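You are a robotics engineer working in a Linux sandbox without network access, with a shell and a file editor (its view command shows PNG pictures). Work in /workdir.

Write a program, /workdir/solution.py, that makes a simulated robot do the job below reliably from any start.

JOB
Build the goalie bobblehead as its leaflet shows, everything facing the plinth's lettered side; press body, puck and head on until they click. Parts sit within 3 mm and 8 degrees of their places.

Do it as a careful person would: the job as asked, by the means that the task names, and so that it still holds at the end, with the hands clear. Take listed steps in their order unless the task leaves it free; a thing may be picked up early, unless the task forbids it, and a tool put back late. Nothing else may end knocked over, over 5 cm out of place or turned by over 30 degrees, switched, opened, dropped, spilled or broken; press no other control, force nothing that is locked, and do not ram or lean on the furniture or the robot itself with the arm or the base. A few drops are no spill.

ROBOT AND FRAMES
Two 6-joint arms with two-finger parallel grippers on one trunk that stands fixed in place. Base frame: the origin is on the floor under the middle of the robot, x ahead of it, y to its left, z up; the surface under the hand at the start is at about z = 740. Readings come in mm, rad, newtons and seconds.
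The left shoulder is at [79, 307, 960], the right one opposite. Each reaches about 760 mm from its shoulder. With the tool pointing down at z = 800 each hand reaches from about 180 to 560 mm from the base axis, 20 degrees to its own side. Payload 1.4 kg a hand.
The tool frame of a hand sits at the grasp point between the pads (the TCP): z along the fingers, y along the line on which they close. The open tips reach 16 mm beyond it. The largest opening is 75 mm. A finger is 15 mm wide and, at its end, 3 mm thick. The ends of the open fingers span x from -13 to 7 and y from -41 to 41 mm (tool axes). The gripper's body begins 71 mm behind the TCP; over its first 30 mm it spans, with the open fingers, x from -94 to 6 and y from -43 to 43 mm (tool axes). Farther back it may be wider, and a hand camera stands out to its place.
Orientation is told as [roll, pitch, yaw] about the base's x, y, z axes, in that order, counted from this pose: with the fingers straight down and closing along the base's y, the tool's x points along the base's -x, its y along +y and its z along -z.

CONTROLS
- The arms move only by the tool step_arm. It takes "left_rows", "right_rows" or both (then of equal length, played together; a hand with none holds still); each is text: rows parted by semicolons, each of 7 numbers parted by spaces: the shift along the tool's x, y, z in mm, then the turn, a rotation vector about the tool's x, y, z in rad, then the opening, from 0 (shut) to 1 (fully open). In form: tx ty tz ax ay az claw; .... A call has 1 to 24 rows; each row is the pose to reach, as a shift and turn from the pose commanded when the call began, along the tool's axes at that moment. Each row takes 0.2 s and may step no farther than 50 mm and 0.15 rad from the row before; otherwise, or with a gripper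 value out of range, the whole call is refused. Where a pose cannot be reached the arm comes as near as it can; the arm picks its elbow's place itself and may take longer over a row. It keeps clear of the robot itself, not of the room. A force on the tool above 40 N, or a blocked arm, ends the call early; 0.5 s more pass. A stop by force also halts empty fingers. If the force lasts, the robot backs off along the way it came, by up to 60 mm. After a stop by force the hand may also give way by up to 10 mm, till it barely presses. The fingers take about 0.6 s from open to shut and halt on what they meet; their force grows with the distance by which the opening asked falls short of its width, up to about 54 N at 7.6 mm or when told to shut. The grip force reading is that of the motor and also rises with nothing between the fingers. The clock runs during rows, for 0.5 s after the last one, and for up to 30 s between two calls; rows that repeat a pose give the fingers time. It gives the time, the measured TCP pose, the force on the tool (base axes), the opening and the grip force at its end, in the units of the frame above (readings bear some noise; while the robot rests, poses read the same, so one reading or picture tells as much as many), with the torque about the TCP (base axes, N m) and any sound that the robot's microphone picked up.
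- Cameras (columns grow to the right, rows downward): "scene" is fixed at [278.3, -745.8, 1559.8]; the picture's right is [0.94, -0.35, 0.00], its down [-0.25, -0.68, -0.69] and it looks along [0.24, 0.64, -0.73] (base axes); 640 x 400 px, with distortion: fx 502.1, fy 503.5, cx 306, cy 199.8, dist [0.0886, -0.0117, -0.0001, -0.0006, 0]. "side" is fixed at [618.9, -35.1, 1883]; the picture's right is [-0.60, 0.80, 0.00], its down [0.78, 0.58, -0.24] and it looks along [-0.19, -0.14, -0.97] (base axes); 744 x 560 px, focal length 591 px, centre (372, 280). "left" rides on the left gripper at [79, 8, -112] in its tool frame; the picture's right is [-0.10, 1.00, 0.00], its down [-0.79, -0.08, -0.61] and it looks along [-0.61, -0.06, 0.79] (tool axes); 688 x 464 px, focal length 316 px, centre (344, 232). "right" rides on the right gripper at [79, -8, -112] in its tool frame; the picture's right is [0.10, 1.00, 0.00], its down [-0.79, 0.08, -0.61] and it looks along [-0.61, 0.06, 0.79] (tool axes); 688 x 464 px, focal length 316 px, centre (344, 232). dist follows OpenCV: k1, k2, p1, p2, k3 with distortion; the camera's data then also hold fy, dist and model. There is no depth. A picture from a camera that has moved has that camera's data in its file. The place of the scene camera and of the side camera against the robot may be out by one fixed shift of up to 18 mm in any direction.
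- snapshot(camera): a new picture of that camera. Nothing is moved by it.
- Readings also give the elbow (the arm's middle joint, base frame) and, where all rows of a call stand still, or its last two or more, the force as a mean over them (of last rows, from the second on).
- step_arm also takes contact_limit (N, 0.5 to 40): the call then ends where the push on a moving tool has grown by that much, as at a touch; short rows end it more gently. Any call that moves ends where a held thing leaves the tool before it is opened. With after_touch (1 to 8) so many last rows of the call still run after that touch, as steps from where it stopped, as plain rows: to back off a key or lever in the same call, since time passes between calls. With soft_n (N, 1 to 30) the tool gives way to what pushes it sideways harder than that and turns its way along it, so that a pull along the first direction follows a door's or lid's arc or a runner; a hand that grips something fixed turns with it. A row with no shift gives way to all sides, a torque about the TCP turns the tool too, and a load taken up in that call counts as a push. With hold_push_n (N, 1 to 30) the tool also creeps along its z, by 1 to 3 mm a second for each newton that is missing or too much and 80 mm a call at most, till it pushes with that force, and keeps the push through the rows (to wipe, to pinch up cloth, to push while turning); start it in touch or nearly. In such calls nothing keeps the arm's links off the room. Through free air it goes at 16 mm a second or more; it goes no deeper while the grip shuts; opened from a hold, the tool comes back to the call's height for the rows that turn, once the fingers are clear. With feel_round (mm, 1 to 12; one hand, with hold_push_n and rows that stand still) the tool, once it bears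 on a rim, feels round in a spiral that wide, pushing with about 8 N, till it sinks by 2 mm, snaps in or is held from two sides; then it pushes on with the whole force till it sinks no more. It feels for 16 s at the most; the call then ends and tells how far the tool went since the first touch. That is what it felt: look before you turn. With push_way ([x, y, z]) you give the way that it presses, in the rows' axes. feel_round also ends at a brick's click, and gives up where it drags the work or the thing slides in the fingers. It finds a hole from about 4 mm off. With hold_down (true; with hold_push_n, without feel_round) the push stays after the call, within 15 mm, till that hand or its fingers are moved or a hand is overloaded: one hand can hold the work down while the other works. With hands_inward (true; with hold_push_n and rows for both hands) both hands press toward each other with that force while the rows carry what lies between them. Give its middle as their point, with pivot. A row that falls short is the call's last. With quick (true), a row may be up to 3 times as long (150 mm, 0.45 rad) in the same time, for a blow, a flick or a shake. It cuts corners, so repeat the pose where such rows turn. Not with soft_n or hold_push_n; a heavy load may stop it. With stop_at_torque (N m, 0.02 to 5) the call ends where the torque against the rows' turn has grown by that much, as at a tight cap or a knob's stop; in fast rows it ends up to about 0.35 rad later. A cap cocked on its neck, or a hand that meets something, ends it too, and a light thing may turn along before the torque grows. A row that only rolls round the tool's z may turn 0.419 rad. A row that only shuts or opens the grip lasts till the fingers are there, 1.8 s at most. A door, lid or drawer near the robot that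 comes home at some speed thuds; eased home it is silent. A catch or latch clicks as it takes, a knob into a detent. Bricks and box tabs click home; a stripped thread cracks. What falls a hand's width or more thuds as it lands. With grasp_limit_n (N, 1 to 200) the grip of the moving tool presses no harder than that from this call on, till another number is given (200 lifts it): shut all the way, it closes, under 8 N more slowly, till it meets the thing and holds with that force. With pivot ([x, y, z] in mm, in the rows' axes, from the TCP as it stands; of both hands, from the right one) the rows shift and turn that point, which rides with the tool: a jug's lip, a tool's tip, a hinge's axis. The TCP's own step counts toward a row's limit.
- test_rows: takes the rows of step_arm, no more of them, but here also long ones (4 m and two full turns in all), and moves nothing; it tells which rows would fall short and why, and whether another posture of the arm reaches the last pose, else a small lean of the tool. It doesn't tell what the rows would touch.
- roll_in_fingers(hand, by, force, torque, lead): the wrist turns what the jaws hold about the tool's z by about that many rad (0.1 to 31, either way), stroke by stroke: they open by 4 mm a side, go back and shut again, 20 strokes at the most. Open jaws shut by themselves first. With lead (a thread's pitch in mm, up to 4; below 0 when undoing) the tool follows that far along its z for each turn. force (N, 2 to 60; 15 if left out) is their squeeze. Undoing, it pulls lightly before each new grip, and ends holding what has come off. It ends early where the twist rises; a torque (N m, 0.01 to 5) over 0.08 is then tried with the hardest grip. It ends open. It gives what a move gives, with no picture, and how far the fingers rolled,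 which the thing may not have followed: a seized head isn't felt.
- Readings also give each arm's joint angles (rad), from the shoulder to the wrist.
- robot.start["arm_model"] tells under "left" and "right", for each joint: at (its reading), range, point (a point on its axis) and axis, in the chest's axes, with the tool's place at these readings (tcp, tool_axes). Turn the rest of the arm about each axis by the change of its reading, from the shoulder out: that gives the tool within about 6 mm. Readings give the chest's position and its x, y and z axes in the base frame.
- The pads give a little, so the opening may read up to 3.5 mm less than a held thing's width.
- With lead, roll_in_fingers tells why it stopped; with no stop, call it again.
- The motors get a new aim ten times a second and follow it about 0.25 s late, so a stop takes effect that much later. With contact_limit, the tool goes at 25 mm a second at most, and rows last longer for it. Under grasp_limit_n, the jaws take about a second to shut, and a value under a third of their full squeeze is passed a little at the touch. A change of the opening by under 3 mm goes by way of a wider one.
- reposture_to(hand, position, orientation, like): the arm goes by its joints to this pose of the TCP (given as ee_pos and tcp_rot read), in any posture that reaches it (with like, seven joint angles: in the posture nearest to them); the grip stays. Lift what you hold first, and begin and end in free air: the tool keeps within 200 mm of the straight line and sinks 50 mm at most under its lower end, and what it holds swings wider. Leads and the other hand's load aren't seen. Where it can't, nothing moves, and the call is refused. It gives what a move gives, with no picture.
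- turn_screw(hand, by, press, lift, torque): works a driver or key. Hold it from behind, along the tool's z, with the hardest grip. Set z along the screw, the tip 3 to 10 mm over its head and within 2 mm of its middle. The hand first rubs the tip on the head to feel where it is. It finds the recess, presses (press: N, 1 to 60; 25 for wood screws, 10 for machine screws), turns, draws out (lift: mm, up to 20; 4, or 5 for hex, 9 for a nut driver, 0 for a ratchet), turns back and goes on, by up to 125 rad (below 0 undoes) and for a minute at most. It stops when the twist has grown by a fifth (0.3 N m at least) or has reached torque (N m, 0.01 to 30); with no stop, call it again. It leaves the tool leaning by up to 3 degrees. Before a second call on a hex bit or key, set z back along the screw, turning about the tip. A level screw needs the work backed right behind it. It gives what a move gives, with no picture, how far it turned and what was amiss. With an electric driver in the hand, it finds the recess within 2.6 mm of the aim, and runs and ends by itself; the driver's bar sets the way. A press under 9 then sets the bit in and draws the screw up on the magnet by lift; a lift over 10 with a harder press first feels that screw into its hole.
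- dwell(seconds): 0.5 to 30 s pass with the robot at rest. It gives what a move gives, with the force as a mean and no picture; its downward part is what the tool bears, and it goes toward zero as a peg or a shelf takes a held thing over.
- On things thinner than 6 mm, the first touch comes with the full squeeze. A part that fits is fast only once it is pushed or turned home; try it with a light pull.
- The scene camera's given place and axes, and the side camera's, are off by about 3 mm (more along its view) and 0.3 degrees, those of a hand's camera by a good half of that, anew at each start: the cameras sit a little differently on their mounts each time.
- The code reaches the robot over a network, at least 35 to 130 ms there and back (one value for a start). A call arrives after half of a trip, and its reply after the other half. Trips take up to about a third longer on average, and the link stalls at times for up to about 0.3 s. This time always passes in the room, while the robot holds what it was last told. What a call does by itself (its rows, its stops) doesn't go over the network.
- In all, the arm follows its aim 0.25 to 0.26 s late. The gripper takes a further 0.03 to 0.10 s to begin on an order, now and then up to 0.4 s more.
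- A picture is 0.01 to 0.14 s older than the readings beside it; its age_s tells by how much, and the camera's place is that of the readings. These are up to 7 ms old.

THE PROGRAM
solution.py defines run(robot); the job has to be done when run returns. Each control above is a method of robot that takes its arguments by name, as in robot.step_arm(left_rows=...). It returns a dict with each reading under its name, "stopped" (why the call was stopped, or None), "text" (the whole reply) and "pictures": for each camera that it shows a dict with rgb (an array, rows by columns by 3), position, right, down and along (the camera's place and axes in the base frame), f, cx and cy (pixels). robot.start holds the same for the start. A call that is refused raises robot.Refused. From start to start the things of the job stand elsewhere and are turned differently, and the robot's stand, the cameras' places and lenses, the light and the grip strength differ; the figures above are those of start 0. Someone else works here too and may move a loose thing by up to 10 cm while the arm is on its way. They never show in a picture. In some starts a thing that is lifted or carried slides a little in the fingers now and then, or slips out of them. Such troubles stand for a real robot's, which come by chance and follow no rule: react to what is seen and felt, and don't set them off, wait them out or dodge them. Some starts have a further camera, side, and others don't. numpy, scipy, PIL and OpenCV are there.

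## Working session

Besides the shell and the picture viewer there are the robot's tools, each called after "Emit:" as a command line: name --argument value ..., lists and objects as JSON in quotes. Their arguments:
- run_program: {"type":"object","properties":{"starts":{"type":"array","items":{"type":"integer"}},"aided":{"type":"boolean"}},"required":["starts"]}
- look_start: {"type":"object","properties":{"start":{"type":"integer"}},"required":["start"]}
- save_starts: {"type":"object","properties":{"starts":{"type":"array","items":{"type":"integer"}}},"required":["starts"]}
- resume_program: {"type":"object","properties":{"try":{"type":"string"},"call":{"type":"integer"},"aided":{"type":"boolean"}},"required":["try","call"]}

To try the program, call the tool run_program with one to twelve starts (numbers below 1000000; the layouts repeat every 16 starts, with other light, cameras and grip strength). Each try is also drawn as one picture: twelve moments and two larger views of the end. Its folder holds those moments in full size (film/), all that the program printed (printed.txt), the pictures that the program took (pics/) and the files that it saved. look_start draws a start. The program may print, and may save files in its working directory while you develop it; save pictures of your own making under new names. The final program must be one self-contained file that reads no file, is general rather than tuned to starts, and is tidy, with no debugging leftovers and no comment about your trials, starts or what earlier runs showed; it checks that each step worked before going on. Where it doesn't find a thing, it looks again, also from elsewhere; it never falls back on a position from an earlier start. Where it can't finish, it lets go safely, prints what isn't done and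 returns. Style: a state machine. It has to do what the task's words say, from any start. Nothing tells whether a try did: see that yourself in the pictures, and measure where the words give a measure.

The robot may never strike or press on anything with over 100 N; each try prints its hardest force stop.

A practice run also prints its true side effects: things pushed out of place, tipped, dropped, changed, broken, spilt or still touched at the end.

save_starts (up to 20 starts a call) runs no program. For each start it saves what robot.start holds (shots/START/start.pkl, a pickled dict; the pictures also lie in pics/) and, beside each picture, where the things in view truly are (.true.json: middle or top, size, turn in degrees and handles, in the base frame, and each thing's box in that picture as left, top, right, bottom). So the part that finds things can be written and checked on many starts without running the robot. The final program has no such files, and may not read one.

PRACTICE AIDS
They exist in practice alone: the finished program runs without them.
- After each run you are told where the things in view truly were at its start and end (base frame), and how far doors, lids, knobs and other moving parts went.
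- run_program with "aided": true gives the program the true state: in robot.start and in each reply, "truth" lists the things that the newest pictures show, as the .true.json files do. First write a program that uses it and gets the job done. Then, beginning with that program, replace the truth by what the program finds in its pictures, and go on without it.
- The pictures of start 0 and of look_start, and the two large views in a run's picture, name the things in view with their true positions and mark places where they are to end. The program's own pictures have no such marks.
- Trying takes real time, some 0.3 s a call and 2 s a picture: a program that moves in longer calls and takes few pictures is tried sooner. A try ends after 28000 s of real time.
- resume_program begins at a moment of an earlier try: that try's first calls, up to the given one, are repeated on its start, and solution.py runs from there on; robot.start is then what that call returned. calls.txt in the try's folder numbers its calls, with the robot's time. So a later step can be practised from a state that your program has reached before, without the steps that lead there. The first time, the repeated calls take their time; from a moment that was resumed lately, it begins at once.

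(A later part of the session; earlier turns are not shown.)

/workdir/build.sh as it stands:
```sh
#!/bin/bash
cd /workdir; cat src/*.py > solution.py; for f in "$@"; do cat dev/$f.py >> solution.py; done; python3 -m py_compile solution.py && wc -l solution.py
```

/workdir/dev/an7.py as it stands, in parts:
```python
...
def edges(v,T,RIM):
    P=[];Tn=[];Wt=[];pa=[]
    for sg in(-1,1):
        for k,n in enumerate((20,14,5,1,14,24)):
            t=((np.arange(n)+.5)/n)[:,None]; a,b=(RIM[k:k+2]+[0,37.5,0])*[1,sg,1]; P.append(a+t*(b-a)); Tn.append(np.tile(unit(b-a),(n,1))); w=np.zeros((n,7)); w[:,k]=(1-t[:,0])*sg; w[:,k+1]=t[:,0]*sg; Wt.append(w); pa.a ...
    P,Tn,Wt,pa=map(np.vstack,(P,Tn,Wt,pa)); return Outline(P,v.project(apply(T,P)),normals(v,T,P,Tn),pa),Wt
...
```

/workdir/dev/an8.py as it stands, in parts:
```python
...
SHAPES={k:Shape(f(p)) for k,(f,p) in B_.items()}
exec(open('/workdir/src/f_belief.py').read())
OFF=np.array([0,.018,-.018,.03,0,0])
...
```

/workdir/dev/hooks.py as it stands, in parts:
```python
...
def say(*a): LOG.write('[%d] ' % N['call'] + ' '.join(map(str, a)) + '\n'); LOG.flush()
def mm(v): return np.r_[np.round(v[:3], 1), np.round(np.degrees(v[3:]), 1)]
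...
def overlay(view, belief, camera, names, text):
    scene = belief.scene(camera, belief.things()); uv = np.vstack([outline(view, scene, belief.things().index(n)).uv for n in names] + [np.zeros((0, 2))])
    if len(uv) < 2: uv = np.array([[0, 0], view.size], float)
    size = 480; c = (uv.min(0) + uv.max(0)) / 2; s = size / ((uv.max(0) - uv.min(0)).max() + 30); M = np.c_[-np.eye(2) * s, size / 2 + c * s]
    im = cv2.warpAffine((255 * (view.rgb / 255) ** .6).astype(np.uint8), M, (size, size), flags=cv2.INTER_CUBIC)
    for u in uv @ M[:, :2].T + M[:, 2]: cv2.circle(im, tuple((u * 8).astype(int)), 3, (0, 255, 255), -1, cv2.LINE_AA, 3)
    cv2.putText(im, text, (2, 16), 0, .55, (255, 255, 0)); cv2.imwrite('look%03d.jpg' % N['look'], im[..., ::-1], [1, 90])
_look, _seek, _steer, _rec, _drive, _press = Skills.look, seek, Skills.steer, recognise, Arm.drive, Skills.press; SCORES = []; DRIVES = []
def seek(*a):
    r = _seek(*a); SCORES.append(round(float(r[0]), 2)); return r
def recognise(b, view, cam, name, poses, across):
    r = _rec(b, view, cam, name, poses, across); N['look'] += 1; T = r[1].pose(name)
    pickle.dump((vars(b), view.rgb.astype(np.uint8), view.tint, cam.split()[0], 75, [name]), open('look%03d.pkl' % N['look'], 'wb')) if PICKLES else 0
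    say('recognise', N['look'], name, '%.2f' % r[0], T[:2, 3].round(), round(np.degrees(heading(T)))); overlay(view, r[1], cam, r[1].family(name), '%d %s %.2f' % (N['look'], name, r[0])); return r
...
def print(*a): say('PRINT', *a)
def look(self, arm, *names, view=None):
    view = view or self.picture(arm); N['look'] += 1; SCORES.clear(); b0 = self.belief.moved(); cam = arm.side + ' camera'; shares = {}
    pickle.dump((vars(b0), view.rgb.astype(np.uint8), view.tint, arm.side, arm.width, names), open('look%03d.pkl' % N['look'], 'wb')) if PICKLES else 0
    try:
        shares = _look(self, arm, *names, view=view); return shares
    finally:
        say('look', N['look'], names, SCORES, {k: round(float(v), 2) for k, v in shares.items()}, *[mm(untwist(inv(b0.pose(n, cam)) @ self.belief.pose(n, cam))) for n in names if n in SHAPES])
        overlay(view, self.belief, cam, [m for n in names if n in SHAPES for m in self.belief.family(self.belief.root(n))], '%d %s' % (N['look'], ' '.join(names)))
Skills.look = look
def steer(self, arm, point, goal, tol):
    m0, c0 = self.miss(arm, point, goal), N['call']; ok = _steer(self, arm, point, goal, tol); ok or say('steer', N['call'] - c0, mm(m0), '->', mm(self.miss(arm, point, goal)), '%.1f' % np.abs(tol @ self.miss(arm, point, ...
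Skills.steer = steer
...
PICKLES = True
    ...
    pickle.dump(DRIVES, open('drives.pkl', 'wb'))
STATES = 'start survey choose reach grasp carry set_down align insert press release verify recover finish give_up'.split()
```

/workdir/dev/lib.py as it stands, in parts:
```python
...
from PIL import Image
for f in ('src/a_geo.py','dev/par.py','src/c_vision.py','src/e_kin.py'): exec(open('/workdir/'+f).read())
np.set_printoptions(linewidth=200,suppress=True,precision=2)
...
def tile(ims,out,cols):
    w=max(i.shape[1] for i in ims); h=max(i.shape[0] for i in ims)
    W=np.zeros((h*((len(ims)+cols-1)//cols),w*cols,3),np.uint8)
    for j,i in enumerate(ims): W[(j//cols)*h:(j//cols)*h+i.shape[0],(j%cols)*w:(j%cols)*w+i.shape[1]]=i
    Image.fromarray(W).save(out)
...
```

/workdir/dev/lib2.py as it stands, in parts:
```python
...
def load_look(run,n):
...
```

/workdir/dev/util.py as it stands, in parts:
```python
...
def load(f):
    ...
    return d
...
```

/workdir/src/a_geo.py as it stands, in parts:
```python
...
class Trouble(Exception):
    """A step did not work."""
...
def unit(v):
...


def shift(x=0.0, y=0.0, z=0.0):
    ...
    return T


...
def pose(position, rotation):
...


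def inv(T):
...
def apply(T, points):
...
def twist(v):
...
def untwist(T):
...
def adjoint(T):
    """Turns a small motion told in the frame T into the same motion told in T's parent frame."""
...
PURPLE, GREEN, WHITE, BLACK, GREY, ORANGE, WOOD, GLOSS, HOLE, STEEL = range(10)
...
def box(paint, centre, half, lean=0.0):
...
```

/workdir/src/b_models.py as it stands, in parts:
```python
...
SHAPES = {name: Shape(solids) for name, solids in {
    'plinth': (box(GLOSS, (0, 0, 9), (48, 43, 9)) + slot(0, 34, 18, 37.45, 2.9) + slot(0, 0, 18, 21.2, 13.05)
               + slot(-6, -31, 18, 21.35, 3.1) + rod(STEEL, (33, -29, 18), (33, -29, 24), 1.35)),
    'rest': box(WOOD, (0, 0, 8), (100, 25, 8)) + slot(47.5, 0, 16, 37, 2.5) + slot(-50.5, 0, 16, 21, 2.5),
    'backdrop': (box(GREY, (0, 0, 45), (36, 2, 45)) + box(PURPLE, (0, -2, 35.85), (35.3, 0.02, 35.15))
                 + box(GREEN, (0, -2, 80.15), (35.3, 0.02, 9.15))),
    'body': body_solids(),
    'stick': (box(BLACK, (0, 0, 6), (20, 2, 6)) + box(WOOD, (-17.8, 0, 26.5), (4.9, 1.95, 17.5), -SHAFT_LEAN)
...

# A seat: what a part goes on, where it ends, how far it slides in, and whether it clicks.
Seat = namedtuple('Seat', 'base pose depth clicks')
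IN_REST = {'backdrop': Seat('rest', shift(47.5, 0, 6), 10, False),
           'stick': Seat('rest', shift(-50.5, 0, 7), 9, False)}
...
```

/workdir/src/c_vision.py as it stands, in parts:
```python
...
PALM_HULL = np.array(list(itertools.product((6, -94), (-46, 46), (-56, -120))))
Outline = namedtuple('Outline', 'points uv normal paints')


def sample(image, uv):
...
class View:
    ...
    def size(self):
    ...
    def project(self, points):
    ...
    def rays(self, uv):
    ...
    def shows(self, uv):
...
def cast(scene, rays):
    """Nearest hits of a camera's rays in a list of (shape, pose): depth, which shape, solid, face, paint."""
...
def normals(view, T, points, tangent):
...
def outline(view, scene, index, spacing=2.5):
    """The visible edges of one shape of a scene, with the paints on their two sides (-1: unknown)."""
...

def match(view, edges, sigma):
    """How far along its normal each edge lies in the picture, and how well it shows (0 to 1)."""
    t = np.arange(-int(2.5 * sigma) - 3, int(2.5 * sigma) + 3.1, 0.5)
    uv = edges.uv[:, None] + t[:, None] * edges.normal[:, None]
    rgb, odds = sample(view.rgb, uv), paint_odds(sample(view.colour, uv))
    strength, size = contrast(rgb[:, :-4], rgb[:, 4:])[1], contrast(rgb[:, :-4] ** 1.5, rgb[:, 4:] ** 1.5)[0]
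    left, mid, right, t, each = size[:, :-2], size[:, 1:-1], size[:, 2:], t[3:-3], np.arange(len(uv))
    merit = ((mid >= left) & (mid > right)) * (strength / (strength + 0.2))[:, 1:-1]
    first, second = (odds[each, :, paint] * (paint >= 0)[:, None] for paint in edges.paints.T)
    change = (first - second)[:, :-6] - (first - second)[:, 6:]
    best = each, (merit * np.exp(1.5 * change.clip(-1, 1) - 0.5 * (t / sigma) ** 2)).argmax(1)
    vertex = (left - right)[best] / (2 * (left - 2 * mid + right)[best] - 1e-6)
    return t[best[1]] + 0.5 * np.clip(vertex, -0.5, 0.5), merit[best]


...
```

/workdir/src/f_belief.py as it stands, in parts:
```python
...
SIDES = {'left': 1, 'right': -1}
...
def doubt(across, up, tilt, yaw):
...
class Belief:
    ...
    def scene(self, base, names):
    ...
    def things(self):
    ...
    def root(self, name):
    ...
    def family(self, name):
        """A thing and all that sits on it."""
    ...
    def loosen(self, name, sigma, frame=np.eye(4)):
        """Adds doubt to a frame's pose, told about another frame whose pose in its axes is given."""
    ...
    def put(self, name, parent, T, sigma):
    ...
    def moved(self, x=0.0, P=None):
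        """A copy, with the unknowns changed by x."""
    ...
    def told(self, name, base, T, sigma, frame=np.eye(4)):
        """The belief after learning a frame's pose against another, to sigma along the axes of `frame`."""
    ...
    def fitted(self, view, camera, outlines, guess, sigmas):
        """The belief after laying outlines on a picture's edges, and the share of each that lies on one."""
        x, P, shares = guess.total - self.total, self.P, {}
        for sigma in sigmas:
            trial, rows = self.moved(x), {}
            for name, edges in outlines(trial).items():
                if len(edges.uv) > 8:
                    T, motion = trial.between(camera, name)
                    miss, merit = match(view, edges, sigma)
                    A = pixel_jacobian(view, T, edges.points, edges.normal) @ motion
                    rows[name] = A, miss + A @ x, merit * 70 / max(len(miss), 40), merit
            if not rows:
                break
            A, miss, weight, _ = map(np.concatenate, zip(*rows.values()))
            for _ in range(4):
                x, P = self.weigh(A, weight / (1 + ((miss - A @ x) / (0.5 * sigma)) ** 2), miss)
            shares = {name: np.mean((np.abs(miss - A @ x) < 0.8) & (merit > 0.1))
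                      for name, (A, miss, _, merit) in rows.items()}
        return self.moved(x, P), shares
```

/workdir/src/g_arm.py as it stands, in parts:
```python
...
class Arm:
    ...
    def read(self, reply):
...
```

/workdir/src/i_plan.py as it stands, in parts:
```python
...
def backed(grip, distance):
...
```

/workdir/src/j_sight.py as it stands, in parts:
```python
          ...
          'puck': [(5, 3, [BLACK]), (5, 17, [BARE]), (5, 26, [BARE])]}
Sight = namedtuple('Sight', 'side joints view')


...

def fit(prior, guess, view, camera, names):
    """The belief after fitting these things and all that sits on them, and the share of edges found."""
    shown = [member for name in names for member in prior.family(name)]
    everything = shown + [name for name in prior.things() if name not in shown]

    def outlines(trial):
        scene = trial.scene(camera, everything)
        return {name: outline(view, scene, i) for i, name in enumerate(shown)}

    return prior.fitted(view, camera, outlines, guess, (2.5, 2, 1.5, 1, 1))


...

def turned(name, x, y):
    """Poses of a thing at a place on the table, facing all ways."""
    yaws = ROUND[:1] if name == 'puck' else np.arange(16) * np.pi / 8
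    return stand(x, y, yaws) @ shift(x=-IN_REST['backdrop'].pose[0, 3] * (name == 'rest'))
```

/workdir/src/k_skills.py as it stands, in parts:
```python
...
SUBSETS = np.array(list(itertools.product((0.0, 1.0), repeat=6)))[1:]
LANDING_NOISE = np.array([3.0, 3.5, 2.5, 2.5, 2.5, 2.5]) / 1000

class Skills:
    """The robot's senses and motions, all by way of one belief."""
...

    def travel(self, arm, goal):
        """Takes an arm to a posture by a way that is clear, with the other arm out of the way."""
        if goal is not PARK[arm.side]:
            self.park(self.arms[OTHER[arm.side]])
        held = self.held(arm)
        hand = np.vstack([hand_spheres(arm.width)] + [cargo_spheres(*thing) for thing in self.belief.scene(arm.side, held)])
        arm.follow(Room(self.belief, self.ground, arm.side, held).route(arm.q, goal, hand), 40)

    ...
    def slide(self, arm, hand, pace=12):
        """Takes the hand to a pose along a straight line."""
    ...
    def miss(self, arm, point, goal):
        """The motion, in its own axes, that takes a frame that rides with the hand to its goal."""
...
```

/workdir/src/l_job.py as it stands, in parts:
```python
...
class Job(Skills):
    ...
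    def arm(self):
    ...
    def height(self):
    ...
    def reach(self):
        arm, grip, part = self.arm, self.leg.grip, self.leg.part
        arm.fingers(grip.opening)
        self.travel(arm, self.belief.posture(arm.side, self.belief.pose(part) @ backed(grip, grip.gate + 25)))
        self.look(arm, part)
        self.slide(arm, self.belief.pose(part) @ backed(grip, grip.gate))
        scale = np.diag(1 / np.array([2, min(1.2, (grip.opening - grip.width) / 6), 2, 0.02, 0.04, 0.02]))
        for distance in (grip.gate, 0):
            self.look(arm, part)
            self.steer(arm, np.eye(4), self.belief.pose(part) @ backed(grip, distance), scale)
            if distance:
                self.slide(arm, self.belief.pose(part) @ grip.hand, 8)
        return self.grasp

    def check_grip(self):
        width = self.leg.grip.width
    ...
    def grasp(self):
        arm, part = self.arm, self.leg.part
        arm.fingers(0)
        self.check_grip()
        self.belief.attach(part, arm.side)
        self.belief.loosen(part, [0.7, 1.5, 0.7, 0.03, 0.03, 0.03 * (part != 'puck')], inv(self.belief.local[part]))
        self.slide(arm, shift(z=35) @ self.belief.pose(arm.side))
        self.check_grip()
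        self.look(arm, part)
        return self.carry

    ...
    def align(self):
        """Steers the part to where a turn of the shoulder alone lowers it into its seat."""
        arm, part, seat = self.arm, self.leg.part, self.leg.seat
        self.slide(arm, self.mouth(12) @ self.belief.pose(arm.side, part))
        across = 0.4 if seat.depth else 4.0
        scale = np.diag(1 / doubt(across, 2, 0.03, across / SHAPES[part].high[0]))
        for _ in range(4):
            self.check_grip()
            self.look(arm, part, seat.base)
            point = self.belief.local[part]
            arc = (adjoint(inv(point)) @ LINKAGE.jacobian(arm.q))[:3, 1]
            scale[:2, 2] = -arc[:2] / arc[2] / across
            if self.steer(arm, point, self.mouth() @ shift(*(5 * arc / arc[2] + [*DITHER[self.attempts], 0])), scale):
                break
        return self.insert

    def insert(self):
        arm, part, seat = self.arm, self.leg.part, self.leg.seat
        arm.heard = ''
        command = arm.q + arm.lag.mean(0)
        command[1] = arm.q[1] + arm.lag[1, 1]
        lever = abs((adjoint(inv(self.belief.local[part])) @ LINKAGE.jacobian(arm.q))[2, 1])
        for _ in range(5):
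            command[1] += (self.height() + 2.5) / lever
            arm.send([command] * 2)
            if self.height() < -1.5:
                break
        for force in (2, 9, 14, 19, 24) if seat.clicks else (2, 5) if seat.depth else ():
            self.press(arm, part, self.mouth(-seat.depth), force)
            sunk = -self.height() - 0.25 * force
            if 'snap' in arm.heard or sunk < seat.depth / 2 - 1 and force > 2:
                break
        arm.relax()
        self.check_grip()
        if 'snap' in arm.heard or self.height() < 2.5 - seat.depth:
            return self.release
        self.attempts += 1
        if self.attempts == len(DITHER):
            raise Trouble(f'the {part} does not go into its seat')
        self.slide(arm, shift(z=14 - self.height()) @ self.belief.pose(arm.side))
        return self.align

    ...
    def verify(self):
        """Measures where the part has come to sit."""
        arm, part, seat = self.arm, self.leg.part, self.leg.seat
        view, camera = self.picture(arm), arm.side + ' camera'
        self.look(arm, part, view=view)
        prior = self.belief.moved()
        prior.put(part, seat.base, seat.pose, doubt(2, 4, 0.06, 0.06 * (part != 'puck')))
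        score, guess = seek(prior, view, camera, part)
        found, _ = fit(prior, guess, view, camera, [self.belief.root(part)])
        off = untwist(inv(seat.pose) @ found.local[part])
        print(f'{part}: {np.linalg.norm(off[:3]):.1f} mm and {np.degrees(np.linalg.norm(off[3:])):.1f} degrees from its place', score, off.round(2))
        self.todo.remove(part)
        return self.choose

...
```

View /tmp/o.png

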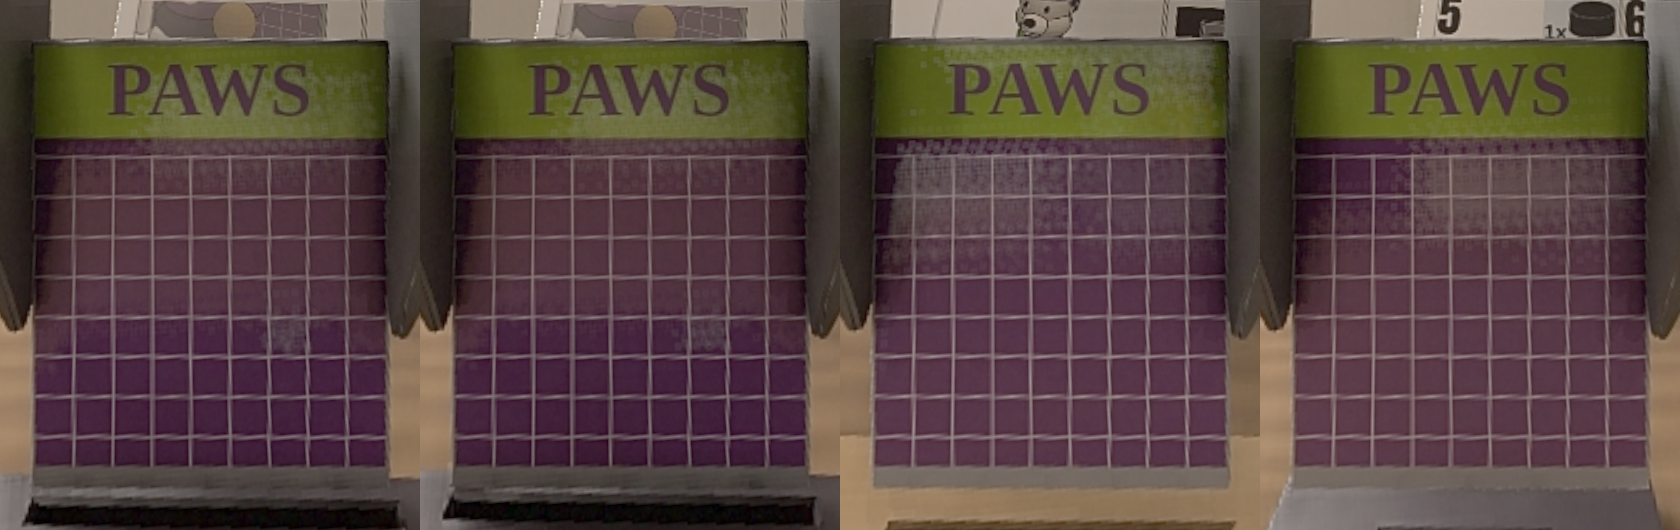

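```bash
cd /workdir && python3 - <<'E'
s=open('src/b_models.py').read()
a=s.index("    'backdrop': (box(GREY"); b=s.index("    'body': body_solids")
s=s[:a]+"""    'backdrop': (box(GREY, (0, 0, 45.1), (35.05, 2, 44.6)) + box(PURPLE, (0, -2, 37.7), (35.05, 0.02, 32.7))
                 + box(GREEN, (0, -2, 80), (35.05, 0.02, 9.6))),
"""+s[b:]
open('src/b_models.py','w').write(s.lstrip('\n').join(['\n\n','']))
E
cat > /tmp/a.py <<'E'
exec(open('/workdir/dev/lib2.py').read())
from scipy.optimize import least_squares
for run,n in [('013',n) for n in (6,7,8,9,10,11,21,22,25,30)]:
    b,view,side,names=load_look(run,n); cam=side+' camera'
    b.loosen('backdrop',doubt(3,3,.1,.1),inv(b.local['backdrop']))
    s,g=seek(b,view,cam,'backdrop'); f,shs=fit(b,g,view,cam,['backdrop'])
    T=f.pose('backdrop',cam); G=view.rgb[...,1]
    pts=[]
    t=np.arange(-2.5,2.51,.1)
    for j in range(8):
        for i in range(9):
            x=(i-4)*7.75; z=10.7+8.0*j
            uv=view.project(apply(T,np.c_[x+0*t,0*t-2,z+t])); p=sample(G,uv[None])[0]; w=np.maximum(p-(p.max()+np.median(p))/2,0); pts.append((0,j,*(w@uv/w.sum())))
    for j in range(8):
        for i in range(8):
            x=(i-3.5)*7.75; z=7+8.0*j
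            uv=view.project(apply(T,np.c_[x+t,0*t-2,z+0*t])); p=sample(G,uv[None])[0]; w=np.maximum(p-(p.max()+np.median(p))/2,0); pts.append((1,i,*(w@uv/w.sum())))
    pts=np.array(pts)
    def onplane(T,uv):
        r=view.rays(uv)@T[:3,:3]; e=inv(T)[:3,3]; return e+r*((-2-e[1])/r[:,1])[:,None]
    def res(v):
        P=onplane(T@twist(v[:6]),pts[:,2:]); return np.where(pts[:,0]==0,P[:,2]-10.7-8*pts[:,1],P[:,0]-7.8*(pts[:,1]-3.5))
    r=least_squares(res,[0,0,0,0,0,0],loss='soft_l1',f_scale=.1); print(n,round(s,2),r.x[:3],np.degrees(r.x[3:]),np.median(np.abs(r.fun)).round(2), untwist(inv(b.local[side+' camera'])@T@twist(r.x))[:3]*0, (T@twist(r.x))[:3,3])
E
python3 /tmp/a.py
cat > dev/drv.py <<'E'
import pickle,sys,glob,numpy as np
np.set_printoptions(linewidth=200,suppress=True,precision=0)
D=pickle.load(open(sorted(glob.glob('/workdir/runs/%s*'%sys.argv[1]))[-1]+'/drives.pkl','rb'))
for call,side,n,q0,c0,want,c1,q1,lag in D:
    if int(sys.argv[2])<=call<=int(sys.argv[3]): print(call,n,' | '.join('%4.0f>%4.0f L%3.0f'%v for v in zip(1e3*(want-q0),1e3*(q1-q0),1e3*(c1-q1))))
E
python3 dev/drv.py 013 24 60;python3 dev/drv.py 013 205 226
```

```text
6 0.9 [-0.23  1.23 -0.94] [-1.28  0.19  0.43] 0.06 [-0. -0.  0.] [  0.75 -50.26 165.9 ]
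7 0.84 [-0.21  1.28 -0.95] [-1.07  0.07  0.31] 0.07 [-0. -0.  0.] [  0.76 -50.25 165.86]
8 0.9 [-0.23  1.25 -0.81] [-0.82  0.28  0.85] 0.07 [-0. -0.  0.] [  0.76 -50.26 165.85]
9 0.89 [-0.22  1.2  -0.87] [-1.01  0.09  0.16] 0.06 [-0. -0.  0.] [  0.77 -50.27 165.87]
10 0.89 [-0.3   1.89 -0.73] [-0.16 -0.66 -2.47] 0.07 [-0. -0.  0.] [  0.76 -50.25 165.84]
11 0.85 [-0.04  5.41  1.1 ] [6.85 0.02 0.73] 0.1 [-0. -0.  0.] [  0.86 -50.79 164.99]
21 0.9 [-0.25  2.95 -0.3 ] [1.65 0.28 1.21] 0.05 [-0. -0.  0.] [  0.93 -50.28 165.89]
22 0.87 [-0.77 -3.18 -0.06] [-9.56 -0.27 -0.83] 0.42 [-0. -0.  0.] [  1.72 -54.62 153.7 ]
25 0.9 [-0.22  2.35 -0.57] [0.56 0.19 0.89] 0.05 [-0. -0.  0.] [  0.97 -50.3  165.8 ]
30 0.84 [-0.15  4.39  0.96] [ 5.79 -0.67 -2.83] 0.07 [-0. -0.  0.] [  1.11 -50.48 165.57]
25 5   19>  22 L  7 |   64>  64 L 17 |  -92> -97 L-13 |   21>  26 L  7 |   -4>  -2 L-17 |   18>  16 L 13
27 1    0>  -1 L  0 |    5>   0 L 21 |    0>   1 L -1 |    0>  -1 L -3 |   -7>  -6 L-17 |    0>  -1 L  0
28 9   37>  34 L 11 |  104> 103 L 20 | -164>-164 L-15 |   52>  56 L  4 |   17>  17 L 17 |   36>  31 L 16
30 1    0>  -2 L  1 |    0>   0 L  2 |    0>  -5 L  5 |    0>   7 L-12 |  -17> -14 L-19 |    0>  -2 L  2
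31 1    0>  -1 L  1 |    0>  -1 L  2 |    0>   1 L -2 |    0>  -2 L -4 |    0>   1 L -2 |   12>  13 L 13
33 7    1>   5 L  6 |  -73> -56 L-32 |  -50> -46 L-20 |  123> 119 L 10 |    1>   2 L  7 |   -0>  -0 L -1
35 20  685> 685 L  7 | -159>-160 L 20 |  192> 200 L  7 | -138>-142 L-13 |  334> 337 L 14 |  717> 719 L 12
37 9  -58> -60 L -9 |  246> 244 L 22 | -299>-293 L-24 |  135> 126 L 17 |  -49> -55 L-12 |  -24> -28 L-10
39 1    0>   2 L -3 |   20>  17 L 24 |    0>  -1 L -5 |  -24> -20 L-19 |    8>   8 L 18 |    7>   9 L 11
40 1    0>   0 L -2 |    3>   0 L 25 |    0>   1 L -7 |   -3>  -4 L-16 |    0>  -2 L  4 |  -11>  -6 L-16
42 1    0>   0 L -1 |  -61> -57 L-29 |  123> 118 L 15 | -147>-140 L-23 |   11>  13 L 16 |    0>   0 L -1
43 1    0>   1 L -2 |    0>   2 L -4 |    0>  -1 L -4 |   -4>  -6 L-19 |    0>   0 L  1 |    6>   6 L 12
45 1    0>  -0 L -1 |   -6>  -2 L-31 |    0>  -1 L -4 |   -6>  -6 L-20 |    0>  -0 L  1 |   -6>  -5 L-15
46 1    0>  -1 L -0 |   -3>  -2 L-31 |    0>   2 L -6 |    0>  -2 L -1 |    0>  -1 L  2 |    0>  -0 L -1
47 1    0>   3 L -4 |    0>   3 L -6 |    0>  -1 L -3 |    0>   1 L -4 |    0>   2 L -1 |   -2>   2 L-18
48 1    0>  -1 L -0 |    0>  -1 L -2 |    0>   2 L -6 |    2>   3 L 14 |    0>  -3 L  4 |    0>  -0 L -2
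49 1    0>   0 L -1 |    0>   1 L -4 |    0>  -1 L -3 |    0>   2 L -5 |    0>   0 L  1 |    2>   1 L 13
50 1    0>  -1 L -1 |    0>  -0 L -3 |    0>   0 L -5 |   -3>  -1 L-22 |    0>  -0 L  2 |    0>  -2 L -0
51 1    0>  -2 L  1 |    0>   1 L -4 |    0>  -1 L -4 |   -2>  -0 L-23 |    0>  -0 L  2 |    0>  -1 L -1
52 1    0>   0 L -2 |    0>  -1 L -2 |    0>   2 L -6 |   -2> -17 L -9 |    0>   0 L  1 |   -3>  -7 L-12
53 1    0>  -0 L -1 |    0>   1 L -4 |    0>  -2 L -3 |   14>  14 L 14 |    0>   1 L  1 |    7>   4 L 15
55 1    0>  -2 L  1 |   56>  55 L 25 | -130>-129 L-23 |  176> 173 L 17 |   -8> -14 L -9 |    0>  -1 L  1
56 1    0>  -0 L -1 |    9>  10 L 23 |    0>   3 L -8 |   -9> -14 L-10 |    8>   6 L 18 |    7>   4 L 17
57 1    0>   0 L -2 |   -6>  -4 L-32 |    0>  -3 L -1 |    4>  15 L  4 |    3>   6 L 14 |    0>  -0 L  1
58 1    0>   0 L -2 |    0>   1 L -5 |    0>   1 L -6 |   -8>  -7 L-14 |    0>  -0 L  3 |   11>  14 L 13
59 1    0>  -0 L -1 |    0>   1 L -5 |    0>  -1 L -4 |   -3>  -3 L-13 |    0>  -0 L  2 |   -6>  -7 L-12
206 1    0>   1 L -2 |   14>  12 L 24 |    0>   7 L -7 |   10>  14 L  8 |  -13> -11 L-13 |    9>  10 L 13
207 1    0>   0 L -2 |    0>  -2 L -2 |    0>  -1 L  1 |  -11>  -6 L-24 |    0>   4 L -2 |    2>   6 L 10
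208 1    0>  -0 L -1 |    0>   1 L -5 |    0>  -1 L  0 |   -5> -10 L-16 |    0>   0 L  2 |    0>  -1 L  0
209 1    0>  -0 L -1 |    0>   1 L -5 |    0>   0 L -1 |    7>   2 L 14 |    0>  -0 L  3 |    0>  -1 L  1
210 1    0>   0 L -1 |    0>  -0 L -4 |    0>   2 L -2 |    5>   0 L 17 |    0>  -3 L  5 |    0>  -1 L  1
211 1    0>   1 L -2 |    0>  -0 L -5 |    0>  -1 L  1 |    3>   2 L 18 |    0>   1 L  1 |    0>   2 L -2
213 1    0>  -0 L -1 |  -41> -47 L-28 |   97>  97 L 17 | -127>-118 L-28 |    0>   3 L -1 |    0>  -1 L  1
214 1    0>  -1 L -0 |    8>  10 L 21 |    0>   2 L -2 |  -11> -22 L-12 |    0>  -1 L  4 |    8>   3 L 16
215 1    0>   0 L -1 |   -6>  -5 L-31 |    0>  -1 L  1 |   10>  22 L  6 |    0>   0 L  2 |    2>   5 L 11
216 1    0>   0 L -1 |    0>   2 L -6 |    0>   1 L -1 |  -12> -10 L-19 |    0>   0 L  2 |    0>  -2 L  2
217 1    0>  -0 L -1 |    0>   0 L -5 |    0>  -2 L  1 |   -3>  -2 L-19 |    0>   1 L  1 |    0>   1 L -1
219 1    0>  -1 L -0 |    0>  -1 L -3 |    0>   2 L -2 |    0>  -2 L -2 |    0>  -1 L  4 |   -5>  -3 L-14
220 1    0>   1 L -2 |   -4>  -2 L-32 |    0>  -1 L  0 |    0>   2 L -6 |    0>   1 L  1 |    0>   1 L -1
221 1    0>  -0 L -1 |    0>   1 L -6 |    0>   0 L -1 |    0>  -1 L -3 |    0>   0 L  2 |    4>   4 L 13
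222 1    0>  -0 L -1 |    0>  -0 L -4 |    0>   1 L -1 |    0>  -1 L -3 |    0>  -1 L  3 |    0>   1 L 11
224 1    0>  -0 L -1 |    0>   0 L -5 |    0>  -1 L  0 |    0>   1 L -5 |    0>  -1 L  4 |   -7> -12 L -8
225 1    0>   0 L -2 |    0>   0 L -5 |    0>  -1 L  0 |    0>   1 L -5 |    0>   1 L  1 |    8>   6 L 14
226 1    0>   1 L -2 |    0>   0 L -5 |    0>  -0 L  0 |    0>   0 L -4 |    0>   0 L  2 |    2>   1 L 14
```

```bash
cd /workdir && python3 - <<'E'
s=open('src/b_models.py').read()
s=s.replace("""
# A seat:""","""
# The thin light lines of the net that is printed on the backdrop, as pairs of ends.
NET = np.array([[(x, -2, 6), (x, -2, 66)] for x in 7.79 * np.arange(-3.5, 4)]
               + [[(-34, -2, z), (34, -2, z)] for z in 10.7 + 8 * np.arange(8)])

# A seat:""")
open('src/b_models.py','w').write(s)
s=open('src/c_vision.py').read()
s=s.replace('''def match(view, edges, sigma):''','''def with_net(view, scene, index, edges):
    """A backdrop's outline together with the lines of its net, where they show apart."""
    T = scene[index][1]
    points = np.linspace(NET[:, 0], NET[:, 1], 24).reshape(-1, 3)
    tangent = np.tile(unit(NET[:, 1] - NET[:, 0]), (24, 1))
    seen, normal = apply(T, points), normals(view, T, points, tangent)
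    uv = view.project(seen)
    apart = np.abs(((view.project(apply(T, points + 8 * np.abs(tangent[:, ::-1]))) - uv) * normal).sum(1))
    k = view.shows(uv) & (apart > 6) & (cast(scene, view.rays(uv))[0] > seen[:, 2] - 0.4)
    return Outline(*map(np.concatenate, zip(edges, (points[k], uv[k], normal[k], np.full((k.sum(), 2), LINE)))))


def match(view, edges, sigma):''')
s=s.replace('''    left, mid, right, t, each''','''    line, light = edges.paints[:, 0] == LINE, rgb[..., 1]
    size[line] = np.maximum(2 * light[:, 2:-2] - light[:, :-4] - light[:, 4:], 0)[line]
    strength[line] = 2 * size[line] / (light[line, 2:-2] + 12)
    left, mid, right, t, each''')
s=s.replace("Outline = namedtuple('Outline', 'points uv normal paints')","Outline = namedtuple('Outline', 'points uv normal paints')\nLINE = -2    # in place of the paints beside an edge, for a thin light line")
open('src/c_vision.py','w').write(s)
s=open('src/j_sight.py').read()
s=s.replace('''        return {name: outline(view, scene, i) for i, name in enumerate(shown)}
''','''        edges = {name: outline(view, scene, i) for i, name in enumerate(shown)}
        if 'backdrop' in edges:
            edges['backdrop'] = with_net(view, scene, shown.index('backdrop'), edges['backdrop'])
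        return edges
''')
open('src/j_sight.py','w').write(s)
E
sed -i 's/7.8\*(pts/7.79*(pts/; s/print(n,round(s,2),/print(n,round(s,2),round(shs["backdrop"],2),/' /tmp/a.py; python3 /tmp/a.py
```

```text
6 0.9 0.91 [-0.04  0.61 -0.43] [-0.37  0.01  0.15] 0.07 [-0. -0.  0.] [  0.74 -50.23 165.81]
7 0.84 0.93 [-0.01  0.55 -0.28] [ 0.   -0.02  0.1 ] 0.07 [-0. -0.  0.] [  0.75 -50.21 165.76]
8 0.9 0.92 [-0.06  0.61 -0.33] [-0.11  0.04  0.26] 0.07 [-0. -0.  0.] [  0.76 -50.22 165.75]
9 0.89 0.95 [-0.04  0.63 -0.38] [-0.2  -0.01  0.03] 0.06 [-0. -0.  0.] [  0.76 -50.22 165.77]
10 0.89 0.91 [-0.02  0.55 -0.32] [-0.08 -0.02  0.02] 0.07 [-0. -0.  0.] [  0.74 -50.21 165.74]
11 0.85 0.69 [-0.29  5.12  0.58] [5.06 0.22 1.27] 0.09 [-0. -0.  0.] [  0.79 -50.67 165.04]
21 0.9 0.82 [-0.22  2.46  0.1 ] [2.4  0.21 0.98] 0.06 [-0. -0.  0.] [  0.93 -50.24 165.79]
22 0.87 0.75 [ 0.15 -2.28 -0.3 ] [-9.98 -0.1   0.35] 0.45 [-0. -0.  0.] [  1.82 -54.64 154.48]
25 0.9 0.94 [-0.02  0.58 -0.39] [-0.22 -0.02  0.18] 0.06 [-0. -0.  0.] [  0.96 -50.26 165.71]
30 0.84 0.74 [0.1  4.71 0.53] [ 4.78 -0.08 -1.24] 0.07 [-0. -0.  0.] [  1.1  -50.44 165.48]
```

```bash
cd /workdir && python3 - <<'E'
s=open('src/j_sight.py').read()
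a=s.index("def fit(prior"); b=s.index("def turned(")
s=s[:a]+'''def fit(prior, guess, view, camera, name):
    """Fits a thing with all that sits on it. Returns how well it then shows, and the belief."""
    shown = prior.family(name)
    everything = shown + [other for other in prior.things() if other not in shown]

    def outlines(trial):
        scene = trial.scene(camera, everything)
        edges = {member: outline(view, scene, i) for i, member in enumerate(shown)}
        if 'backdrop' in edges:
            edges['backdrop'] = with_net(view, scene, shown.index('backdrop'), edges['backdrop'])
        return edges

    fitted, share = prior.fitted(view, camera, outlines, guess, (2.5, 2, 1.5, 1, 1))
    return Finding((seek(fitted, view, camera, name, 1)[0] + share) / 2, fitted)


def best(findings):
    return max(findings, key=lambda finding: finding.score)


def find_again(belief, view, camera, name):
    """Fits a thing where it is expected, and also as if it had been shifted or had slid; takes the better."""
    parent, jolted, pivot = belief.parent[name], belief.moved(), np.eye(4)
    if parent in SIDES:
        jolt, pivot = doubt(3, 3, 0.12, 0.12), shift(*inv(belief.local[name])[:3, 3])
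    else:
        jolt = doubt(12, 0, 0, 0.2) if parent == 'world' else doubt(1, 2, 0.08, 0.03)
    jolted.loosen(name, jolt * [1, 1, 1, 1, 1, name != 'puck'], pivot)
    steady = fit(belief, seek(belief, view, camera, name)[1], view, camera, name)
    guess, findings = seek(jolted, view, camera, name)[1], [steady._replace(score=steady.score + 0.04)]
    for lean in (0, -0.07, 0.07, -0.14, 0.14) if name == 'backdrop' else (0,):
        change = np.zeros(len(belief.P))
        change[belief.block[name]] = adjoint(pivot)[:, 3] * lean
        findings.append(fit(jolted, guess.moved(change), view, camera, name))
    return best(findings)


def recognise(belief, view, camera, name, poses, across):
    """Tries a loose thing at each of these poses, give or take `across`, and returns the best finding."""
    pivot = shift(x=IN_REST['backdrop'].pose[0, 3] * (name == 'rest'))
    trials = []
    for T in poses:
        prior = belief.moved()
        prior.put(name, 'world', T, doubt(across, 0, 0, 0))
        prior.loosen(name, doubt(0, 0, 0, 0.2 * (name != 'puck')), pivot)
        trials.append((*seek(prior, view, camera, name, 1), prior))
    findings = []
    for _, guess, prior in sorted(trials, key=lambda trial: -trial[0])[:4]:
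        prior.put(name, 'world', guess.pose(name), doubt(30, 0, 0, 0.3 * (name != 'puck')))
        guess = prior.told(name, camera, guess.pose(name, camera), doubt(3, 3, 0.05, 0.1))
        findings.append(fit(prior, seek(guess, view, camera, name, 1)[1], view, camera, name))
    return best(findings)


'''+s[b:]
s=s.replace("Sight = namedtuple('Sight', 'side joints view')","Sight = namedtuple('Sight', 'side joints view')\nFinding = namedtuple('Finding', 'score belief')")
open('src/j_sight.py','w').write(s)

s=open('src/f_belief.py').read()
s=s.replace("and the share of each that lies on one.","and the share of them that lies on one.")
s=s.replace("x, P, shares = guess.total - self.total, self.P, {}","x, P, share = guess.total - self.total, self.P, 0.0")
s=s.replace("A, miss, weight, _ = map(np.concatenate, zip(*rows.values()))","A, miss, weight, merit = map(np.concatenate, zip(*rows))")
s=s.replace("trial, rows = self.moved(x), {}","trial, rows = self.moved(x), []")
s=s.replace("rows[name] = A, miss + A @ x, merit * 70 / max(len(miss), 40), merit","rows.append((A, miss + A @ x, merit * 70 / max(len(miss), 40), merit))")
a=s.index("            shares = {name"); 
s=s[:a]+'''            share = np.mean((np.abs(miss - A @ x) < 0.8) & (merit > 0.1))
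        return self.moved(x, P), share
'''
open('src/f_belief.py','w').write(s)

s=open('src/k_skills.py').read()
a=s.index("    def look(self"); b=s.index("    def travel(")
s=s[:a]+'''    def look(self, arm, *names):
        """Updates the belief from a new picture of these things and of what they sit on."""
        view = self.picture(arm)
        for name in dict.fromkeys(each for name in names if name in SHAPES for each in (self.belief.root(name), name)):
            score, belief = find_again(self.belief, view, arm.side + ' camera', name)
            if score < 0.33:
                raise Trouble(f'the {name} is not seen where it was')
            self.belief = belief
        return view

'''+s[b:]
s=s.replace("np.array([3.0, 3.5, 2.5, 2.5, 2.5, 2.5])","np.array([3.0, 3.0, 2.5, 5.0, 2.5, 2.5])")
open('src/k_skills.py','w').write(s)

s=open('src/l_job.py').read()
s=s.replace('''        for distance in (grip.gate, 0):
            self.look(arm, part)
            self.steer(arm, np.eye(4), self.belief.pose(part) @ backed(grip, distance), scale)
            if distance:
                self.slide(arm, self.belief.pose(part) @ grip.hand, 8)
        return self.grasp
''','''        self.look(arm, part)
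        start = self.belief.pose(part)
        for distance in (grip.gate, 0.6 * grip.gate, 0):
            if distance < grip.gate:
                self.slide(arm, start @ backed(grip, distance), 8)
            self.steer(arm, np.eye(4), start @ backed(grip, distance), scale)
        self.look(arm, part)
        if np.linalg.norm(self.miss(arm, np.eye(4), self.belief.pose(part) @ grip.hand)[:3]) > 12:
            raise Trouble(f'the {part} is not between the fingers')
        return self.grasp
''')
s=s.replace("self.slide(arm, shift(z=35) @ self.belief.pose(arm.side))","self.slide(arm, shift(*35 * self.belief.pose(part)[:3, 2]) @ self.belief.pose(arm.side))")
s=s.replace("across = 0.4 if seat.depth else 4.0","across = 0.55 if seat.depth else 4.0")
s=s.replace("doubt(across, 2, 0.03, across / SHAPES[part].high[0])","doubt(across, 2, 0.035, across / SHAPES[part].high[0])")
s=s.replace('''        if 'snap' in arm.heard or self.height() < 2.5 - seat.depth:
            return self.release
''','''        if 'snap' in arm.heard or not seat.depth:
            return self.release
        self.look(arm, part, seat.base)
        if not seat.clicks and self.height() < -0.6 * seat.depth:
            return self.release
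''')
a=s.index("        view, camera = self.picture(arm), arm.side + ' camera'\n        self.look(arm, part, view=view)"); b=s.index("        off = untwist")
s=s[:a]+'''        view, camera = self.look(arm, self.belief.root(part)), arm.side + ' camera'
        self.belief.put(part, seat.base, seat.pose, doubt(1, 2, 0.04, 0.04 * (part != 'puck')))
        score, found = find_again(self.belief, view, camera, part)
        self.belief = found
'''+s[b:]
open('src/l_job.py','w').write(s)

s=open('dev/hooks.py').read()
s=s.replace("_look, _seek, _steer, _rec, _drive, _press = Skills.look, seek,","_look, _again, _steer, _rec, _drive, _press = Skills.look, find_again,")
a=s.index("def seek(*a)"); b=s.index("def recognise")
s=s[:a]+'''def find_again(b, view, cam, name):
    r = _again(b, view, cam, name); SCORES.append('%s %.2f %s' % (name, r[0], mm(untwist(inv(b.pose(name, cam)) @ r[1].pose(name, cam))))); return r
_pic = Skills.picture
def picture(self, arm): N['view'] = _pic(self, arm); return N['view']
Skills.picture = picture
'''+s[b:]
a=s.index("def look(self"); b=s.index("Skills.look = look")
s=s[:a]+'''def look(self, arm, *names):
    N['look'] += 1; SCORES.clear(); b0 = self.belief.moved(); cam = arm.side + ' camera'
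    try: return _look(self, arm, *names)
    finally:
        view = N['view']; say('look', N['look'], *SCORES)
        pickle.dump((vars(b0), view.rgb.astype(np.uint8), view.tint, arm.side, arm.width, names), open('look%03d.pkl' % N['look'], 'wb')) if PICKLES else 0
        overlay(view, self.belief, cam, [m for n in names if n in SHAPES for m in self.belief.family(self.belief.root(n))], '%d %s' % (N['look'], ' '.join(names)))
'''+s[b:]
s=s.replace("insert press release","insert release").replace("ok or say('steer'","ok or N['call'] - c0 < 3 or say('steer'")
s=s.replace("grasp carry set_down align insert release verify recover","release recover")
open('dev/hooks.py','w').write(s)
E
sed -i "s/s,g=seek(b,view,cam,'backdrop'); f,shs=fit(b,g,view,cam,\['backdrop'\])/t0=time.time(); s,f=find_again(b,view,cam,'backdrop'); shs={'backdrop':time.time()-t0}/; /b.loosen/d" /tmp/a.py; python3 /tmp/a.py; ./build.sh hooks aided
```

```text
6 0.89 1.11 [-0.05  0.62 -0.46] [-0.39  0.01  0.17] 0.07 [-0. -0.  0.] [  0.74 -50.23 165.82]
7 0.87 1.07 [-0.02  0.56 -0.28] [ 0.   -0.01  0.11] 0.07 [-0. -0.  0.] [  0.75 -50.21 165.76]
8 0.9 1.1 [-0.06  0.6  -0.31] [-0.08  0.03  0.25] 0.07 [-0. -0.  0.] [  0.76 -50.22 165.75]
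9 0.92 1.26 [-0.03  0.62 -0.36] [-0.16 -0.02  0.02] 0.07 [-0. -0.  0.] [  0.76 -50.22 165.77]
10 0.88 1.35 [-0.02  0.55 -0.32] [-0.08 -0.03  0.02] 0.07 [-0. -0.  0.] [  0.74 -50.21 165.74]
11 0.84 1.35 [-0.02  0.54 -0.3 ] [-0.03 -0.02  0.11] 0.07 [-0. -0.  0.] [  0.76 -50.22 165.75]
21 0.86 1.29 [-0.03  0.63 -0.39] [-0.14 -0.01  0.17] 0.06 [-0. -0.  0.] [  0.93 -50.24 165.8 ]
22 0.87 1.23 [-0.05  0.57 -0.35] [-0.16  0.01  0.19] 0.06 [-0. -0.  0.] [  0.93 -50.24 165.78]
25 0.89 1.22 [-0.03  0.61 -0.4 ] [-0.23 -0.02  0.17] 0.05 [-0. -0.  0.] [  0.96 -50.26 165.71]
30 0.85 1.25 [-0.03  0.5  -0.28] [-0.09 -0.    0.15] 0.06 [-0. -0.  0.] [  1.   -50.26 165.66]
1603 solution.py
```

Emit:
run_program --starts '[1,2]' --aided true

```text
start 1: the program ran to its end; ended at 134 s after 73 calls; force stops 0; side effects: bh spring is still touched; picture: runs/014_start1/film.png
truly, at the start (base frame, mm): backdrop board middle [477.0, -394.0, 791.0], turned -84.0 degrees; goalie stick middle [466.0, -292.0, 787.0], turned -84.0 degrees; goalie body middle [326.0, -311.0, 786.0], turned 169.0 degrees; tiny puck middle [475.0, -49.0, 745.0], turned -39.0 degrees; polar bear head middle [419.0, -519.0, 772.0], turned 25.0 degrees; neck spring middle [325.0, -317.0, 855.0], turned to -0.0 degrees (shut 0.0, open 10.0); bobblehead plinth middle [455.0, -150.0, 752.0], turned -90.0 degrees; small sage tin middle [-85.0, -612.0, 768.0], turned 180.0 degrees; small cherry jar middle [-85.0, -522.0, 773.0], turned 180.0 degrees; yellow button cap middle [430.0, 170.0, 749.0], turned -90.0 degrees; battery cover middle [510.0, 150.0, 758.0], turned -90.0 degrees; blue battery middle [430.0, 238.0, 765.0], turned -90.0 degrees; slotted rest middle [472.0, -347.0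, 748.0], turned -84.0 degrees; blue battery middle [495.0, 238.0, 765.0], turned -90.0 degrees; mini ginger ale can middle [-185.0, -522.0, 784.0], turned 180.0 degrees; thumb nut middle [430.0, 300.0, 747.0], turned -90.0 degrees
truly, at the end (base frame, mm): backdrop board middle [489.0, -150.0, 791.0], turned -90.0 degrees; goalie stick middle [465.0, -291.0, 787.0], turned -84.0 degrees; goalie body middle [335.0, -319.0, 791.0], turned 159.0 degrees; tiny puck middle [475.0, -49.0, 745.0], turned -39.0 degrees; polar bear head middle [419.0, -519.0, 772.0], turned 25.0 degrees; neck spring middle [331.0, -325.0, 859.0], turned to 1.9 degrees (shut 0.0, open 10.0); slotted rest middle [470.0, -346.0, 748.0], turned -84.0 degrees; bobblehead plinth middle [455.0, -150.0, 752.0], turned -90.0 degrees; goalie bobblehead leaflet middle [683.0, -322.0, 873.0], turned -98.0 degrees; goal light base middle [470.0, 487.0, 769.0], turned -90.0 degrees; thumb nut middle [430.0, 300.0, 747.0], turned -90.0 degrees; blue battery middle [430.0, 238.0, 765.0], turned -90.0 degrees; thumb nut middle [495.0, 300.0, 747.0], turned -90.0 degrees; blue battery middle [495.0, 238.0, 765.0], turned -90.0 degrees; bulb rest middle [435.0, 685.0, 749.0], turned -90.0 degrees; yellow button cap middle [430.0, 170.0, 749.0], turned -90.0 degrees
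truly, parts that move: neck spring turns from 0 (shut) to 10 (open) degrees: -0 at the start, -0.2 to 2 on the way, 1.9 at the end

start 2: the program ran to its end; ended at 592 s after 346 calls; force stops 0; side effects: bh puck is still touched; picture: runs/014_start2/film.png
truly, at the start (base frame, mm): backdrop board middle [605.0, 37.0, 791.0], turned -14.0 degrees; goalie stick middle [505.0, 62.0, 787.0], turned -14.0 degrees; goalie body middle [559.0, 223.0, 786.0], turned 125.0 degrees; tiny puck middle [411.0, 109.0, 745.0], turned -36.0 degrees; polar bear head middle [322.0, 147.0, 772.0], turned 175.0 degrees; bobblehead plinth middle [428.0, 216.0, 752.0], turned -45.0 degrees; neck spring middle [555.0, 220.0, 855.0], turned to -0.0 degrees (shut 0.0, open 10.0); battery cover middle [255.0, 467.0, 758.0], turned -45.0 degrees; blue battery middle [182.0, 518.0, 765.0], turned -45.0 degrees; goalie bobblehead leaflet middle [596.0, 447.0, 873.0], turned -59.0 degrees; slotted rest middle [559.0, 49.0, 748.0], turned -14.0 degrees; small cherry jar middle [309.0, -429.0, 773.0], turned -135.0 degrees; thumb nut middle [138.0, 562.0, 747.0], turned -45.0 degrees
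truly, at the end (base frame, mm): backdrop board middle [455.0, 242.0, 791.0], turned -49.0 degrees; goalie stick middle [398.0, 208.0, 789.0], turned -49.0 degrees; goalie body middle [425.0, 216.0, 798.0], turned -48.0 degrees; tiny puck middle [431.0, 178.0, 781.0], turned -121.0 degrees; polar bear head middle [368.0, -112.0, 772.0], turned 44.0 degrees; bobblehead plinth middle [429.0, 220.0, 752.0], turned -49.0 degrees; neck spring middle [429.0, 220.0, 866.0], turned to 0.0 degrees (shut 0.0, open 10.0); slotted rest middle [561.0, 49.0, 748.0], turned -13.0 degrees; mini ginger ale can middle [238.0, -500.0, 784.0], turned -135.0 degrees; small cherry jar middle [309.0, -429.0, 773.0], turned -135.0 degrees; small juice box middle [302.0, -564.0, 782.0], turned -135.0 degrees; small sage tin middle [373.0, -493.0, 768.0], turned -135.0 degrees; goalie bobblehead leaflet middle [596.0, 447.0, 873.0], turned -59.0 degrees; battery cover middle [255.0, 467.0, 758.0], turned -45.0 degrees; chilling stone box middle [394.0, -585.0, 758.0], turned -135.0 degrees; yellow button cap middle [184.0, 424.0, 749.0], turned -45.0 degrees
truly, parts that move: neck spring turns from 0 (shut) to 10 (open) degrees: -0 at the start, -0 to 1.4 on the way, 0 at the end
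```

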